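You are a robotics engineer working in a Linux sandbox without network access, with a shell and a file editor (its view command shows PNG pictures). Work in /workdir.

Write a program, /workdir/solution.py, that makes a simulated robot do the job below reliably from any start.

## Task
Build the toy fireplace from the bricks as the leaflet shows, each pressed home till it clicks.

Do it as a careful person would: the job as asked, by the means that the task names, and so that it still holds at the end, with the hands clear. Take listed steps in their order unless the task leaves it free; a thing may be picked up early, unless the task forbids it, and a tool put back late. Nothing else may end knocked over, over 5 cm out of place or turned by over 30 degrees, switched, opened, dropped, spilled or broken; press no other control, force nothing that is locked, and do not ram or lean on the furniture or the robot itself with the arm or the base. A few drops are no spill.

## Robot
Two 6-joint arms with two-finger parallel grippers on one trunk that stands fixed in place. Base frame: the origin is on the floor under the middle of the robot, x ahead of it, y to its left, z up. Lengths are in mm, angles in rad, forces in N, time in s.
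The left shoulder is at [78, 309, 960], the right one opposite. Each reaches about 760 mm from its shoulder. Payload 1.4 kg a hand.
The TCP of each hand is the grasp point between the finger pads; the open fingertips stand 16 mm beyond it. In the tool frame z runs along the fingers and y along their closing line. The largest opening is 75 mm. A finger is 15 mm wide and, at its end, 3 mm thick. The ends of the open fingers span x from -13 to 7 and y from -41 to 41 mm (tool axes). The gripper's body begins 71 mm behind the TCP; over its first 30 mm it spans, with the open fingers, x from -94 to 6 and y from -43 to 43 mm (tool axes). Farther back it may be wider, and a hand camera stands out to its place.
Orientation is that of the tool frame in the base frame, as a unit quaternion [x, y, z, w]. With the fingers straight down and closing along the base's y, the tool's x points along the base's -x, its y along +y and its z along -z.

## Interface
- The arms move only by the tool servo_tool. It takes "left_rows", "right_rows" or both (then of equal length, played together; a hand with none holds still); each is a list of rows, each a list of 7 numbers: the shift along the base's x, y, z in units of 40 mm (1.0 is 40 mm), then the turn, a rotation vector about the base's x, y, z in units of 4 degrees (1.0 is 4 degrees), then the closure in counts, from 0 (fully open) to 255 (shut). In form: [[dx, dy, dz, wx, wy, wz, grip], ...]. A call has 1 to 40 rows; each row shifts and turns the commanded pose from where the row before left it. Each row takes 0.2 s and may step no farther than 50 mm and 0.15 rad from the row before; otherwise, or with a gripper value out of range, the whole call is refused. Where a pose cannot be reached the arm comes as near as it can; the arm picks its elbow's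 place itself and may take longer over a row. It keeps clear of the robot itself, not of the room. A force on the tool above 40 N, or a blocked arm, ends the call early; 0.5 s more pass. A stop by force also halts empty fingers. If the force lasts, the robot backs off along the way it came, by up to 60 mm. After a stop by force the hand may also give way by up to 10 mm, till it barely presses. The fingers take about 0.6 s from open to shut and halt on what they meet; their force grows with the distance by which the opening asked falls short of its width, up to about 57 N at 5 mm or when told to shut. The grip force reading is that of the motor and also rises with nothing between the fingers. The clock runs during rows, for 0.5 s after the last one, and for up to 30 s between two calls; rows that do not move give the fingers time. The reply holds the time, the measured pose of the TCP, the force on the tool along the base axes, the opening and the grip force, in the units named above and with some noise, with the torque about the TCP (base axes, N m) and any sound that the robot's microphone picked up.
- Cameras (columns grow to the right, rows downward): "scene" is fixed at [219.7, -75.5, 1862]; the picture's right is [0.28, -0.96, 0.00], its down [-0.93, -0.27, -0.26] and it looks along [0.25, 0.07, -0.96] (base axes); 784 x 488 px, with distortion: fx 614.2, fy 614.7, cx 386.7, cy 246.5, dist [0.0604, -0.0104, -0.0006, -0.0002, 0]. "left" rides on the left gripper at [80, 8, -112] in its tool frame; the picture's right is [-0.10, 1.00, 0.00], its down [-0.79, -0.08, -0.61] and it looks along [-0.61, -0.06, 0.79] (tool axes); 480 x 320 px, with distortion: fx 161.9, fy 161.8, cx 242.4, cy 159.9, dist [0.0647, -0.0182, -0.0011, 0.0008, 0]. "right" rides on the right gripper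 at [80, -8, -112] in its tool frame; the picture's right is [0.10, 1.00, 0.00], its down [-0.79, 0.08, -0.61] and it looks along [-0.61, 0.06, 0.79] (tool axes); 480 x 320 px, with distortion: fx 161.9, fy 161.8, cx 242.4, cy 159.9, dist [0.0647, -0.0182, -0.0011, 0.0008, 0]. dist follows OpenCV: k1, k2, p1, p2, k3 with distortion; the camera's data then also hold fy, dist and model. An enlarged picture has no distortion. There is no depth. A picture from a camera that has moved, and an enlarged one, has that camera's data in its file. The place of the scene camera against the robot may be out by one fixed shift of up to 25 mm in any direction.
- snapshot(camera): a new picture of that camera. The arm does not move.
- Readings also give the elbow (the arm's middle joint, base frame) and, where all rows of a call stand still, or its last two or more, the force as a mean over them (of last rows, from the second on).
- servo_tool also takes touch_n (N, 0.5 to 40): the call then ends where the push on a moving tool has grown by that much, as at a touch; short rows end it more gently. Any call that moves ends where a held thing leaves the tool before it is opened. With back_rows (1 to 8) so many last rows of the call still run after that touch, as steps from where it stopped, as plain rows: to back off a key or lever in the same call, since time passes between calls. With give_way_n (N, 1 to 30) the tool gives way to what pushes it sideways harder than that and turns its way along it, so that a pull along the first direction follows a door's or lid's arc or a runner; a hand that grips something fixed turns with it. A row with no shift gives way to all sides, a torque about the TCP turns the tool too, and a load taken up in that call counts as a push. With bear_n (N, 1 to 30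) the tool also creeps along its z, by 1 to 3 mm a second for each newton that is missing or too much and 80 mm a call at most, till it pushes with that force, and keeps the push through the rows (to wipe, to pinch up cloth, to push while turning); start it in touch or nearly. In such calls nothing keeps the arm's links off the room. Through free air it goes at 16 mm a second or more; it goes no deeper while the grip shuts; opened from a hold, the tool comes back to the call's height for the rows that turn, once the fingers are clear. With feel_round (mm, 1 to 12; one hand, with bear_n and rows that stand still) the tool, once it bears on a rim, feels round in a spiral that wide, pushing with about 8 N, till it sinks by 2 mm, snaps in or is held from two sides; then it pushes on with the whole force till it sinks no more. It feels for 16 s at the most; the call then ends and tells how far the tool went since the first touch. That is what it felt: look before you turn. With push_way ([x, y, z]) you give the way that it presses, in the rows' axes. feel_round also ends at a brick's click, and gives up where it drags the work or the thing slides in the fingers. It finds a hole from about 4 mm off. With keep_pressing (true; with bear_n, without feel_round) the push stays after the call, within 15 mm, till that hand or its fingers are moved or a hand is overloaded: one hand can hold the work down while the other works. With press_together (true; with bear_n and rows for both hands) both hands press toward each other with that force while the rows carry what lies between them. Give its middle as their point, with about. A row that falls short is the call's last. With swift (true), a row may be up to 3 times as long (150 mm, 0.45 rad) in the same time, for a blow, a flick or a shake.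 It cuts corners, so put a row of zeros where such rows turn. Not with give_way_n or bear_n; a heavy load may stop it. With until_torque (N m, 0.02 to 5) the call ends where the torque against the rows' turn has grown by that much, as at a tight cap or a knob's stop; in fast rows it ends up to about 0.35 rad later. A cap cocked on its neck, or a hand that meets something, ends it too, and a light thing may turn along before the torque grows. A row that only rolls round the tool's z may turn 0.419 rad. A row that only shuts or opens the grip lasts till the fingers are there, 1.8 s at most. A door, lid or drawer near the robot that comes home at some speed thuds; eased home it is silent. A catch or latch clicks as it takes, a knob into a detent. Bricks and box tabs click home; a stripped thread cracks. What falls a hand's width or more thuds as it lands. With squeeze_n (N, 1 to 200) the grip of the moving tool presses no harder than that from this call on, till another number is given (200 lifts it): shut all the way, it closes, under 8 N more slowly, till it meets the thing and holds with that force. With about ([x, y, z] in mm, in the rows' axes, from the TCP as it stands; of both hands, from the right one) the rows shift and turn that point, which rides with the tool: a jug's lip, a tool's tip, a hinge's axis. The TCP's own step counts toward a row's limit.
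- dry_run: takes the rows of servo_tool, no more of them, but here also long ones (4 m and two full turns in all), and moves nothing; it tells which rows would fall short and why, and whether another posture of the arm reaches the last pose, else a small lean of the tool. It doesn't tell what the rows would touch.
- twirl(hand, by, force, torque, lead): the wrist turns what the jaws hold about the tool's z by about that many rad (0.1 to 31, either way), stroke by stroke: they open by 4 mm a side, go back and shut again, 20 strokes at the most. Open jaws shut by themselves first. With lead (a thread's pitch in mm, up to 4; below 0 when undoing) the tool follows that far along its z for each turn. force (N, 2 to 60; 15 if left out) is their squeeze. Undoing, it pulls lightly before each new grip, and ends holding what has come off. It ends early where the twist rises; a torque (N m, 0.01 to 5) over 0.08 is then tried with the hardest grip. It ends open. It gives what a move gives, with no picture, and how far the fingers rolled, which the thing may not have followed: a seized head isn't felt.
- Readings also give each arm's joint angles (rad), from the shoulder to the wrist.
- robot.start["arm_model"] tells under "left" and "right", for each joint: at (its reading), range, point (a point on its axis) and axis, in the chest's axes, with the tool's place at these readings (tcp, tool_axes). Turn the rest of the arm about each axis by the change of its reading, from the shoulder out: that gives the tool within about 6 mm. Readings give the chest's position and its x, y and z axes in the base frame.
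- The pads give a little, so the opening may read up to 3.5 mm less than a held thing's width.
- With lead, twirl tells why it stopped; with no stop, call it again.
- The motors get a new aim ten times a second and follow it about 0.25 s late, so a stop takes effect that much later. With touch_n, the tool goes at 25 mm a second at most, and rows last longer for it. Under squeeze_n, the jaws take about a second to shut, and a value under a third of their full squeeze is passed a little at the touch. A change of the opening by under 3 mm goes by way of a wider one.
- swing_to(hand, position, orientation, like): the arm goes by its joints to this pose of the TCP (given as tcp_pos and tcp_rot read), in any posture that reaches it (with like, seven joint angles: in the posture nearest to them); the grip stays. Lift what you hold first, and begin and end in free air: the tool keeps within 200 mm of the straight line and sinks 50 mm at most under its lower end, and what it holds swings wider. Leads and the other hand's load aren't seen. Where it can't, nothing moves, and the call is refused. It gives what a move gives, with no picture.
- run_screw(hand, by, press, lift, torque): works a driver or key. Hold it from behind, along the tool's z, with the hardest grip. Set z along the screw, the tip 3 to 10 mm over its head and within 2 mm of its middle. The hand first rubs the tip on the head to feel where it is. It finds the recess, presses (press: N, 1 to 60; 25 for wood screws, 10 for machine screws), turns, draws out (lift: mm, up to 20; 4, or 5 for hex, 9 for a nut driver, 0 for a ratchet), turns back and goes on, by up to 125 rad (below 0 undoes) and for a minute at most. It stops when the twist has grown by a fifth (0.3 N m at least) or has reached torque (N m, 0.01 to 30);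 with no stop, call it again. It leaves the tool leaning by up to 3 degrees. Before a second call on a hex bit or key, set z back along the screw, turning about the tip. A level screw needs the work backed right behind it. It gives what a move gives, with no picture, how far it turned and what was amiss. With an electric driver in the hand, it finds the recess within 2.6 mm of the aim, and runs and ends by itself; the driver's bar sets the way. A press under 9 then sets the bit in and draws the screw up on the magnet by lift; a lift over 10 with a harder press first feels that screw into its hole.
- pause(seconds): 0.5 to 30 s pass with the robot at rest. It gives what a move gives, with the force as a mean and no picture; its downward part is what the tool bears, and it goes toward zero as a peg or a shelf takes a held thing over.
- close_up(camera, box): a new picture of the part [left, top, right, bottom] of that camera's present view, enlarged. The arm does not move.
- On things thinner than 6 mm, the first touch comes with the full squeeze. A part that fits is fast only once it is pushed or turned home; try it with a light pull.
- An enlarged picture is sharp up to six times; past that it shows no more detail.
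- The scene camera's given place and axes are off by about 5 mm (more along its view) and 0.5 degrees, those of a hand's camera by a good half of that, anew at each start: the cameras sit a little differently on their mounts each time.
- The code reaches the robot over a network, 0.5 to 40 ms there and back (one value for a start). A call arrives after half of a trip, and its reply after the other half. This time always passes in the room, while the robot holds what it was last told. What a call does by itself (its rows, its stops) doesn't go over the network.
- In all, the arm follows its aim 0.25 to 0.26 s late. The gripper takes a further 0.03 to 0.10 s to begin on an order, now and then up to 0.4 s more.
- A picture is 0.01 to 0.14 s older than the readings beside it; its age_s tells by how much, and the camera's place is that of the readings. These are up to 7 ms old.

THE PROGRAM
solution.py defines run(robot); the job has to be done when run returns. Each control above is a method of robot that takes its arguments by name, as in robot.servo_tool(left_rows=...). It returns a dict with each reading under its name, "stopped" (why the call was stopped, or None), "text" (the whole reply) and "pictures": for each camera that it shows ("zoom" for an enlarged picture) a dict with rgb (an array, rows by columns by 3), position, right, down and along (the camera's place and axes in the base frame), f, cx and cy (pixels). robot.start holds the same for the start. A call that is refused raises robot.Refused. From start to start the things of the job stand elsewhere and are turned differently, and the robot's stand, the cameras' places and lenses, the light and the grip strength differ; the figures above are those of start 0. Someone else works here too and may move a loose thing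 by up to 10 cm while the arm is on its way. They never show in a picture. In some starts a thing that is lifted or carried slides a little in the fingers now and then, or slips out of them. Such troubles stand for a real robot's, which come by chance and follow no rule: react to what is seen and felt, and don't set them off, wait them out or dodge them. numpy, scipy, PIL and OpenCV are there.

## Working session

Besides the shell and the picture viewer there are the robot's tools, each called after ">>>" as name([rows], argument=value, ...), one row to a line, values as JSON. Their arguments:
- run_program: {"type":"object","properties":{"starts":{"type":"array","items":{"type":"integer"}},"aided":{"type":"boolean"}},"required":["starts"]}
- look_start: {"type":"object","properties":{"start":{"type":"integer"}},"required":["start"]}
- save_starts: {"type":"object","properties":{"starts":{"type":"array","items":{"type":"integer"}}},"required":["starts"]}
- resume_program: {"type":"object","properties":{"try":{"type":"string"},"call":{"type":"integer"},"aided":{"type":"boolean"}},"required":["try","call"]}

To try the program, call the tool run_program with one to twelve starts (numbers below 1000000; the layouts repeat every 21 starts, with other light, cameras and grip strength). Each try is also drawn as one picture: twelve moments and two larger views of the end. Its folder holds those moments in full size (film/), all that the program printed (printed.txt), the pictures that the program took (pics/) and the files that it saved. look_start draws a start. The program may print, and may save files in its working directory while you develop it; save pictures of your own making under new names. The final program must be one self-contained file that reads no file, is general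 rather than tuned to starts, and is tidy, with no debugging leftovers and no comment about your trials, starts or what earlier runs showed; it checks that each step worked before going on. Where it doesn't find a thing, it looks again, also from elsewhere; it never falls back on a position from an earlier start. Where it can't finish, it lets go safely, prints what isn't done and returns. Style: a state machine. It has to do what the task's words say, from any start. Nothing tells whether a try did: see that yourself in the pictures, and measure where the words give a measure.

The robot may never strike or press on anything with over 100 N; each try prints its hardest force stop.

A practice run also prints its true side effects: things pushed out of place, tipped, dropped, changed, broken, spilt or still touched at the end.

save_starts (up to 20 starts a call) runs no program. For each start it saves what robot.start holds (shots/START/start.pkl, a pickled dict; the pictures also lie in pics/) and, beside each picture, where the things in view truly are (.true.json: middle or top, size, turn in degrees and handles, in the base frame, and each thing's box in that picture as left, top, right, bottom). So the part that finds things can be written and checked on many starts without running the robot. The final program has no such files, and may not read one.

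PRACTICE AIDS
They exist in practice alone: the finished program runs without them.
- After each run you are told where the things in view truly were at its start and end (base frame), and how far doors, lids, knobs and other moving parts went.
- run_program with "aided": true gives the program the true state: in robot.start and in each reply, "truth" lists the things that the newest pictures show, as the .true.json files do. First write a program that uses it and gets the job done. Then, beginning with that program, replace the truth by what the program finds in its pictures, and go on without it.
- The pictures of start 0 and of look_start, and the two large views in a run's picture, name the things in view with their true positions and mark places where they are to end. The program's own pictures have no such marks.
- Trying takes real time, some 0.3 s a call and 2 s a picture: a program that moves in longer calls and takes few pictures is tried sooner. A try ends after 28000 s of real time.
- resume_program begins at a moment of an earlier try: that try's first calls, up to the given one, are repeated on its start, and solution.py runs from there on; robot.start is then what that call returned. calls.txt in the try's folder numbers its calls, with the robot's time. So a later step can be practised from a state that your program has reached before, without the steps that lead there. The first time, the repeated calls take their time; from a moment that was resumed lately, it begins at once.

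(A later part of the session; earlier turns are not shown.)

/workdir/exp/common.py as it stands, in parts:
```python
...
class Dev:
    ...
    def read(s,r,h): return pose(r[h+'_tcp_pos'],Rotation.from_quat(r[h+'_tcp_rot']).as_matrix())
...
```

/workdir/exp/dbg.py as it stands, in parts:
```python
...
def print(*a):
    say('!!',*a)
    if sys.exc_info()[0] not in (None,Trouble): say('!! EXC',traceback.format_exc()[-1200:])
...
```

```bash
cd /workdir && sed -n 381,770p src/g_builder.py
```

```text
            touches.append((eye, seen, LEAD_IN, 12))
        off = plumb(touches)
        move.held = pose((inv(arm.tool) @ self.base)[:3, :3] @ (off - seen)) @ move.held
        return off

    def nudge(self, aside, pushed):
        """Wriggles the piece sideways, so that it drops onto the studs. After a push the arm first unloads."""
        shares = np.array([0, 0, 0.3, 0.6, 0.8, 1, 1, 1, 1, 0.5, 0])
        loads = np.r_[[0.0 if pushed else 1.0] * 2, np.ones(9)]
        yaws = np.r_[0, 0, 0.5, -1, 1, -1, 1, -1, 0.9, -0.7, 0.2] * (0.5 / self.move.piece.shape.radius + 0.4 * DEG)
        self.bear(UP * STUD_HEIGHT, LIGHT_PUSH * (np.outer(shares, aside) - np.outer(loads, UP)), yaws)

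    def push_home(self, rocking):
        most = min(12 + 3 * self.move.piece.shape.sockets, 29)
        ramp = np.linspace(LIGHT_PUSH, most, 6)
        circle = np.arange(14.0 if rocking else 2)
        forces = np.r_[ramp, 0 * circle + most, ramp[-2::-2]]
        points = np.zeros((len(forces), 3))
        points[6:-3, :2] = rocking * np.c_[np.cos(circle), np.sin(circle)] * np.minimum(3 + circle, 10)[:, None]
        self.bear(0 * UP, -forces[:, None] * UP, points=points)

    def work_in(self, press):
        """Works the piece, which hangs just over its place, onto its studs. Tells if it went on."""
        move = self.move
        off = (inv(self.base) @ move.arm.tool @ move.held - move.target)[:3, 3]
        stand = UP * STUD_HEIGHT if move.holding else np.r_[off[:2], min(off[2], STUD_HEIGHT)]
        self.bear(stand + np.outer((0.5, -1, -1, -0.5, 0), UP), np.outer((0, 0, 0, -0.5, -1), LIGHT_PUSH * UP))
        touches, bias, pushed = [], np.zeros(3), False
        off = self.feel(touches)
        for leeway in (0.55, 0.55, 0.9, 1.2, ASTRAY):
            if off[2] > SUNK and (pushed or off[2] > LEAD_IN + 0.4 or norm(off[:2]) > 0.5):
                self.nudge(bias - 0.32 * unit(off * (1, 1, 0)), pushed)
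                bias -= 0.09 * np.clip(off * (2, 2, 0), -1, 1)
                off = self.feel(touches)
            pushed = norm(off[:2]) < max(leeway, 1.2 * (off[2] < LEAD_IN + 0.4), ASTRAY * (off[2] < SUNK))
            for rocking in (False, True) if pushed and press else ():
                if not self.clicked and (off[2] < SUNK or not rocking):
                    self.push_home(rocking)
                    off = 0 * UP if self.clicked else self.feel(touches, pushed=True)
            stays = move.piece.shape.sockets > 1 and off[2] < (SUNK if press else STUD_HEIGHT + 0.5)
            went_on = self.clicked or (pushed and stays and norm(off[:2]) < 1.5)
            if went_on or norm(off[:2]) > 6 or not SUNK < off[2] < STUD_HEIGHT + 1.5:
                break
        self.bear(off, np.zeros((1, 3)))
        return went_on

    # ------------------------------------------------------------ choosing the next state

    def tick_off(self):
        self.site.loose.remove(self.move.piece)
        self.site.built.append(self.move.goal)
        self.site.lost.clear()
        self.setbacks = 0
        for arm in self.arms:
            arm.missed.clear()
        return State.CHOOSE

    def remedy(self):
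        """What to do about a piece that was let go in its place but is not known to be home."""
        move = self.move
        if move.chances:
            move.chances -= 1
            return State.RETAKE if move.chances == 3 and not self.clicked else State.PRESS
        if self.clicked or move.flush:
            return self.tick_off()
        move.piece.place = self.base @ move.target
        self.site.lose(move.piece)
        return State.CHOOSE

    def put_back(self):
        move, place = self.move, self.site.resting_place(self.move)
        move.goal, move.target = None, move.start if place is None else place
        return State.TUMBLE if move.piece.fallen else State.SET_DOWN

    def resume(self):
        """Where to go on after a setback."""
        move = self.move
        if move and move.holding:
            if move.goal and move.piece.failures % 3 and move.arm.room(self.over_goal(UP * HOVER)) > 0:
                return State.CARRY
            return self.put_back()
        return self.remedy() if move and move.placed else State.CHOOSE

    # ------------------------------------------------------------ the states

    def find_plate(self):
        for arm in self.in_turn():
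            arm.opening = 0 if self.load(arm) else LOOKING
            for tool in self.lookouts(arm):
                self.travel(arm, tool)
                base = self.spot_plate(arm)
                if base is not None and self.site:
                    self.note_base(base)
                    self.plate_lost = False
                    return self.resume()
                if base is not None:
                    self.base = base
                    return State.CALIBRATE
        raise Trouble("the base plate is nowhere to be seen")

    def calibrate(self):
        """Learns the errors of each arm's readings by looking at the base plate from several sides."""
        sights = []
        for arm in self.in_turn():
            arm.opening, eyes, colours = LOOKING, [], []
            for roll in np.linspace(-1.5, 1.5, 6):
                tool = self.vantage(arm, self.base[:3, 3], roll)
                if tool is None:
                    continue
                self.travel(arm, tool)
                picture = arm.look_at(self.base[:3, 3], 135)
                seen = find_base(picture, arm.camera, arm.screens())
                if seen is not None:
                    sights.append((arm, arm.read, nearest_twin(seen, inv(arm.camera) @ self.base, BASE.period)))
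                    colours.append(colour_round(picture, seen))
                if len(eyes) < 3:
                    eye = find_fingers(arm.look(carry(inv(arm.mount), [(6, 0, 8)])), arm.mount, arm.width)
                    eyes += [] if eye is None else [to_twist(inv(arm.mount) @ eye)]
            if not eyes or len(colours) < 3:
                raise Trouble(f"the {arm.side} camera saw too little to be calibrated")
            arm.eye, arm.table_colour = arm.mount @ from_twist(np.median(eyes, 0)), np.median(colours, 0)
        self.base, misfits = fit_errors(sights, self.base)
        if np.sum(misfits > 6) > 1:
            raise Trouble("the sights of the base plate do not agree")
        self.site, self.plate_lost = Site(self.arms, self.base), False
        return State.SURVEY

    def survey(self):
        for arm in self.in_turn():
            for tool in self.lookouts(arm):
                self.travel(arm, tool)
                self.scan(arm)
        self.site.table.outline(self.site.plate.place)
        return State.CHOOSE

    def search(self):
        """Takes a closer look where something was lost or not made out; if nothing is left, at the whole table."""
        site = self.site
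        for piece in [piece for piece in site.loose if site.spare(piece.shape) > 0]:
            site.lose(piece)
        for place in site.leads():
            arm = site.missing() and self.stand_over(place, (130, 190))
            if arm:
                site.doubts = [doubt for doubt in site.doubts if doubt is not place]
                self.scan(arm)
        if not site.missing():
            return State.CHOOSE
        self.setbacks += 4
        if self.setbacks > PATIENCE:
            raise Trouble("not found: " + ", ".join(kind.name for kind in site.missing()))
        return State.SURVEY

    def choose(self):
        site, self.move, self.latched_before = self.site, None, self.latched
        if self.latched >= len(site.built):
            self.mendings.clear()
        elif any(self.mendings[goal] < 2 for goal in site.topmost()):
            return State.MEND
        if len(site.built) == len(GOALS):
            return State.INSPECT
        if site.missing():
            return State.SEARCH
        self.move = site.next_move()
        self.base = site.plate.place
        self.setbacks += 0.25
        if self.move is None or self.setbacks > PATIENCE:
            raise Trouble("no way is found to go on")
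        return State.DRAG if self.move.piece is site.plate else State.PICK if self.move.grasp.width else State.RAKE

    def pick(self):
        self.reach_for_piece()
        self.take_hold()
        self.move.arm.lift(HOVER)
        self.check_grip()
        return State.CARRY if self.move.goal else State.TUMBLE if self.move.piece.fallen else State.SET_DOWN

    def set_down(self):
        move, arm = self.move, self.move.arm
        self.travel(arm, shift(z=HOVER) @ move.target @ inv(move.held))
        self.look_in_hand()
        arm.follow([shift(z=-0.5) @ move.target @ inv(move.held)], pace=8, free=False)
        move.piece.place = move.start = move.target
        self.let_go(HOVER)
        self.sight(6)
        return State.CHOOSE

    def tumble(self):
        """Sets a fallen brick down turned toward upright. It tips the rest of the way, and is then looked for anew."""
        move, arm = self.move, self.move.arm
        tool = move.target @ move.grasp.tool
        self.travel(arm, shift(z=HOVER) @ tool)
        self.look_in_hand()
        corners = np.vstack([carry(move.held, move.piece.shape.hull.corners), hand_corners(move.release)])
        arm.follow([shift(z=self.site.table.level + 1 - lowest(tool, corners)) @ tool], pace=8, free=False)
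        move.piece.place = arm.tool @ move.held
        self.site.lose(move.piece)
        self.let_go(HOVER)
        return State.CHOOSE

    def drag(self):
        """Slides the base plate by two of its studs."""
        move, arm = self.move, self.move.arm
        self.reach_for_piece()
        stand = levelled(move.start, move.start[2, 3] + (move.grasp.tool - inv(move.held))[2, 3])
        way = [between(stand, levelled(move.target, stand[2, 3]), t) @ inv(move.held) for t in np.linspace(0, 1, 34)]
        arm.stroke(way[:1])
        arm.grip(move.grasp.width - 3.5, free=False)
        arm.stroke(way)
        self.note_base(levelled(arm.tool @ move.held))
        self.let_go(HOVER)
        self.look_at_model(arm)
        return State.CHOOSE

    def rake(self):
        """Draws a piece that is too far off to be grasped nearer with the closed fingertips."""
        move, arm = self.move, self.move.arm
        pull = (move.target - move.start)[:3, 3]
        arm.opening = 0
        self.travel(arm, shift(z=20) @ move.start @ move.grasp.tool)
        self.sight(9)
        arm.follow([shift(z=5) @ move.start @ move.grasp.tool], pace=8)
        self.sight(3)
        stands = [shift(*pull * t) @ move.start @ move.grasp.tool for t in np.linspace(0, 1, int(norm(pull) / 4))]
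        arm.stroke(stands[:1] * 3 + stands)
        move.piece.place = move.start = shift(*pull) @ move.start
        arm.follow([shift(z=HOVER) @ stands[-1]], pace=15)
        self.sight(12)
        return State.CHOOSE

    def carry(self):
        """Brings the piece to just over its place."""
        move, arm, built = self.move, self.move.arm, frozenset(self.site.built)
        sidestep = berth_of(move.goal, built)[0]
        self.travel(arm, self.over_goal(sidestep + UP * headroom(move.goal, built)))
        self.latched_before = self.latched
        if not self.look_in_hand() or not fits_in(move, built):
            move.goal = None
            raise Trouble(f"the {move.piece.shape.name} does not sit right in the fingers")
        self.look_at_model(arm)
        above = self.over_goal(sidestep + UP * headroom(move.goal, built))
        if norm((above - arm.tool)[:2, 3]) > 1.5:
            arm.follow([above], pace=6)
        self.line_up(sidestep + UP * (STUD_HEIGHT + 6), 3)
        return State.SEAT

    def seat(self):
        """Works the piece onto its studs. It is pressed home in the hand where the fingers have room for that."""
        move, built = self.move, frozenset(self.site.built)
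        for _ in range(4):
            self.line_up(berth_of(move.goal, built)[0] / 4 + UP * (STUD_HEIGHT + 2.5), 1.4)
            move.placed = True
            if self.work_in(press=move.piece.shape is not HEARTH):
                self.let_go(headroom(move.goal, built) + 10)
                return State.CHECK
            self.lift_off()
        raise Trouble(f"the {move.piece.shape.name} does not go onto its studs")

    def check(self):
        """Looks at the piece with the hand off it: it has to lie flush in its place and to have clicked."""
        move = self.move
        move.held = inv(move.arm.tool) @ self.base @ shift(z=0 if self.clicked else 2) @ move.target
        off = self.gauge(5)
        move.cocked, move.flush = (inv(self.base) @ move.arm.tool @ move.held)[2, :2], norm(off) < ASTRAY
        if norm(off) < 6 if self.clicked else move.flush and move.chances < 5:
            return self.tick_off()
        return self.remedy()

    def press(self):
        """Pushes a piece that stands in its place home with the fingertips on its studs."""
        move = self.move
        move.arm, grasp = self.site.pressing(move, self.presses[move.goal])
        self.presses[move.goal].append(grasp)
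        arm, rise = move.arm, headroom(move.goal, self.site.built)
        arm.opening, place = grasp.width, self.base @ shift(z=2) @ move.target
        self.travel(arm, shift(z=rise) @ place @ grasp.tool)
        for height in (7, 2, 2):
            move.held = inv(arm.tool) @ place
            self.gauge(5)
            place = levelled(arm.tool @ move.held)
            if norm((shift(z=height) @ place @ grasp.tool - arm.tool)[:3, 3]) > 1.6:
                arm.follow([shift(z=height) @ place @ grasp.tool], pace=6)
        move.held = inv(shift(z=-2) @ arm.tool) @ place
        self.work_in(press=True)
        arm.lift(rise)
        return State.CHECK

    def retake(self):
        """Takes a piece that does not go home off its place, to set it anew."""
        move, built = self.move, self.site.built
        arm = move.arm = move.carrier
        tool, points = shift(z=LEAD_IN) @ move.target @ move.grasp.tool, skin_of(parts_of(built))
        wider = [move.release + extra for extra in (15, 10, 5)]
        arm.opening = first_of(width for width in wider if clearance(tool, (width,), points, 0) > 2) or move.release
        self.travel(arm, self.base @ shift(z=headroom(move.goal, built) + move.piece.shape.height) @ tool)
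        for rise in (move.piece.shape.height + 2, 0):
            self.look_at_model(arm)
            arm.follow([self.base @ shift(z=rise) @ tool], pace=8)
        move.held = inv(move.grasp.tool)
        self.take_hold()
        self.lift_off()
        arm.lift(headroom(move.goal, built))
        return State.CARRY

    def mend(self):
        """A brick has popped loose: the topmost bricks are pressed again, one by one, till it clicks."""
        site = self.site
        goal = min(reversed(site.topmost()), key=self.mendings.__getitem__)
        piece = Piece(goal.shape, site.plate.place @ goal.place)
        self.mendings[goal] += 1
        site.built.remove(goal)
        site.loose.append(piece)
        self.move = Move(self.in_turn()[0], piece, None, piece.place, 0, goal.place, 0, goal)
        self.move.placed, self.move.flush, self.move.chances = True, True, 0
        return State.PRESS

    def inspect(self):
        """Looks the model over till each brick that shows has been seen in its place; all must hold once the hands are away."""
        if self.latched < len(GOALS):
            return State.WITHDRAW
        seen, amiss = set(), set()
        for look in range(5):
            arm = self.stand_over(self.base[:3, 3] + UP * SHELF / 2, (90, 160))
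            if arm is None:
                raise Trouble("no camera gets to see the model")
            fit = self.look_at_model(arm)
            for index, goal in enumerate(self.site.built, 1):
                support = fit.support[fit.outline.owner == index]
                if len(support) > 30:
                    (seen if support.mean() > 0.45 else amiss).add(goal)
            if look and not amiss - seen:
                self.park(arm)
                self.finished = self.latched >= len(GOALS)
                return State.WITHDRAW if self.finished else State.CHOOSE
        print("Not seen in place: " + ", ".join(goal.shape.name for goal in amiss - seen))
        return State.WITHDRAW

    def recover(self):
        """Gets the hand clear after a step that failed."""
        move = self.move
        if move:
            arm = move.arm
            move.piece.failures += 1
            arm.missed.append(arm.tool)
            arm.grip(arm.opening, free=False)
            if move.holding and arm.width < 5:
                move.holding, move.piece.place, move.chances = False, arm.tool @ move.held, 1
                move.placed = bool(move.goal) and norm((move.piece.place - self.base @ move.target)[:2, 3]) < 10
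                if not move.placed:
                    self.site.lose(move.piece)
            elif move.holding and not move.placed and not self.grip_fits():
                move.goal, move.grasp = None, freehand(move.grasp.tool, arm.width)
                move.release = np.clip(arm.width + 9, move.release, WIDEST)
            elif not move.holding and move.placed:
                move.chances //= 2
            elif not move.holding and arm.width < 5:
                self.site.lose(move.piece)
            if move.placed if move.holding else abs(arm.width - arm.opening) > 1.5:
                self.let_go(HOVER)
            else:
                arm.lift(HOVER, 1.5 * intrusion(arm.tool))
        return State.FIND_PLATE if self.plate_lost else self.resume()

    def withdraw(self):
        """Puts down what is held, takes the hands out of the way, and tells what is not done."""
        move, steps = self.move, [functools.partial(self.park, arm) for arm in self.out]
        if move:
            steps.insert(0, functools.partial(self.let_go, HOVER))
        if move and move.holding and not move.placed:
            steps.insert(0, lambda: self.step(self.put_back()))
        for step in steps:
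            try:
                step()
            except Exception as trouble:
                print(f"WITHDRAW: {trouble}")
        built = self.site.built if self.site else []
        left = [goal.shape.name for goal in GOALS if goal not in built]
        left += ["the click of a brick that is in place"] * (len(built) - self.latched)
        print("The fireplace is built." if self.finished else "Not done: " + (", ".join(left) or "the last check"))
        return State.DONE


def run(robot):
    Builder(robot).run()
```

```bash
cd /workdir && cat sub.py && ls && ls runs 2>/dev/null | head -50
```

```text
def sub(f,a,b,n=1):
    f='/workdir/'+f; s=open(f).read(); assert s.count(a)>=1,(f,a); assert n==0 or s.count(a)==n,(f,a,s.count(a)); open(f,'w').write(s.replace(a,b))
def between(f,a,b,new):
    f='/workdir/'+f; s=open(f).read(); i=s.index(a); j=s.index(b,i+1) if b else len(s); open(f,'w').write(s[:i]+new+s[j:])
__pycache__
build.sh
dev.py
exp
lg.sh
lib.py
mkrestore.py
mkstarts.py
mont.py
ns.py
pics
pics.py
py
replay.py
runs
seg.sh
shots
show.sh
sl.py
solution.py
src
src019
src021
src026
src030
src034
st.py
start0
sub.py
tmp
tr.sh
run 017 (2 of 6): drag works; brick sat 3 mm higher in fingers than at last sight (hand had not sunk; 2-3.5 mm shifts in pad plane occur in many starts) broke in-hand fit; model hid loose brick from camera at pick
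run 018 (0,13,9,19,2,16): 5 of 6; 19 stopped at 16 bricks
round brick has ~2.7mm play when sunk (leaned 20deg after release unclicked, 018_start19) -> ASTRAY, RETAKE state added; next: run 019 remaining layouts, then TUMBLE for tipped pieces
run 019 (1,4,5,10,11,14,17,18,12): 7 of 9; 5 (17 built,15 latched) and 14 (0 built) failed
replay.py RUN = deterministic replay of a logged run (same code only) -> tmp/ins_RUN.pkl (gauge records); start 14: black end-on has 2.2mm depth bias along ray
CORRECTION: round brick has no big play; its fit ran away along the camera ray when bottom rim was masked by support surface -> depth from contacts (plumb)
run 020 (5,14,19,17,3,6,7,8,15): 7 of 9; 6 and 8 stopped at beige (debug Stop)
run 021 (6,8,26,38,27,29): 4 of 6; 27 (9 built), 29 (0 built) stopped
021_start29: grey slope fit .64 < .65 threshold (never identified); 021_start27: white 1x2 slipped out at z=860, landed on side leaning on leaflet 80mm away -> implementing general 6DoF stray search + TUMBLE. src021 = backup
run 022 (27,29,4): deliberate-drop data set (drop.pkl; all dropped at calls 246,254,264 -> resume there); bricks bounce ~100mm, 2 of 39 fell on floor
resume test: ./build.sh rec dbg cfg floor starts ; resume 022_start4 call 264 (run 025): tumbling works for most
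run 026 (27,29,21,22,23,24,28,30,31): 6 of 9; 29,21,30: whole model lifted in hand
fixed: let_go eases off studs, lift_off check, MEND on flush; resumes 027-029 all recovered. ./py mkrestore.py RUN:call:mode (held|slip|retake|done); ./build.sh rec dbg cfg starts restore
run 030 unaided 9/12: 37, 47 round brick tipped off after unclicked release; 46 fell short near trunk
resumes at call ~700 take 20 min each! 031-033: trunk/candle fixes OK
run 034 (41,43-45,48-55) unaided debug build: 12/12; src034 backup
002_start1
003_start0
004_start12
005_start13
005_start4
006_start0
006_start6
007_start4
008_start4
009_start8
010_start25
010_start8
011_start8
012_start12
012_start13
012_start16
012_start19
012_start2
012_start3
013_start3
013_start6
013_start8
014_start3
014_start6
014_start8
015_start3
015_start6
015_start8
016_start0
016_start12
016_start13
016_start15
016_start16
016_start9
017_start0
017_start13
017_start15
017_start19
017_start7
017_start9
018_start0
018_start13
018_start16
018_start19
018_start2
018_start9
019_start1
019_start10
019_start11
019_start12
```

```bash
cd /workdir && cat > tmp/unused.py <<'E'
import ast,collections,re
src=open('lib.py').read()
t=ast.parse(src)
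names=collections.Counter(re.findall(r'[A-Za-z_]\w*',re.sub(r'""".*?"""','',src,flags=re.S)))
for n in ast.walk(t):
    if isinstance(n,(ast.FunctionDef,ast.ClassDef)) and names[n.name]<2: print('def',n.name)
st=collections.Counter();ld=collections.Counter()
for n in ast.walk(t):
    if isinstance(n,ast.Attribute): (st if isinstance(n.ctx,ast.Store) else ld)[n.attr]+=1
print([a for a in st if not ld[a]])
st=collections.Counter();ld=collections.Counter()
for n in ast.walk(t):
    if isinstance(n,ast.Name): (st if isinstance(n.ctx,ast.Store) else ld)[n.id]+=1
print([a for a in st if not ld[a]])
for f in ast.walk(t):
    if isinstance(f,ast.FunctionDef):
        s={n.id for n in ast.walk(f) if isinstance(n,ast.Name) and isinstance(n.ctx,ast.Store)}|{a.arg for a in f.args.args}
        l={n.id for n in ast.walk(f) if isinstance(n,ast.Name) and isinstance(n.ctx,ast.Load)}
        u=s-l-{'_','self'}
        if u: print(f.name,u)
E
cat src/[a-z]_*.py > lib.py; python3 tmp/unused.py; grep -n "\.force\|information\|wrap(" exp/{rec,dbg,cfg,restore}.py src/*.py
```

```text
def wrap
def __len__
def find_plate
def calibrate
def survey
def choose
def tumble
def drag
def rake
def retake
def mend
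def inspect
def recover
def withdraw
['force']
['_', 'LIKELY', 'STIFFNESS', 'CELL', 'SIZE']
find_base {'count'}
exp/dbg.py:49:hook(Builder,'gauge',lambda b,r,*a,**k: say('   ',N(),'gauge',shot('gauge',3),r is not None and f1(r,2),f1(tw(inv(b.base)@b.move.arm.tool@b.move.held@inv(b.move.target))[3:]),'F %.0f'%b.move.arm.force[2],f1(tw(b.base)[[0,1,2]]),'%.1f'%(yaw_of(b.base)/DEG),*(['H',f1(tw(b.move.grasp.tool@b.move.held))] if b.move.holding else [])))
src/a_base.py:65:def wrap(angle, period=2 * np.pi):
src/c_vision.py:110:                self.information = J.T @ (J * weight[:, None]) + stiffness
src/c_vision.py:111:                change = np.linalg.solve(self.information, J.T @ (weight * offset) - stiffness @ strayed)
src/d_arm.py:83:        self.force = np.array(reply[self.side + "_contact_force"])
```

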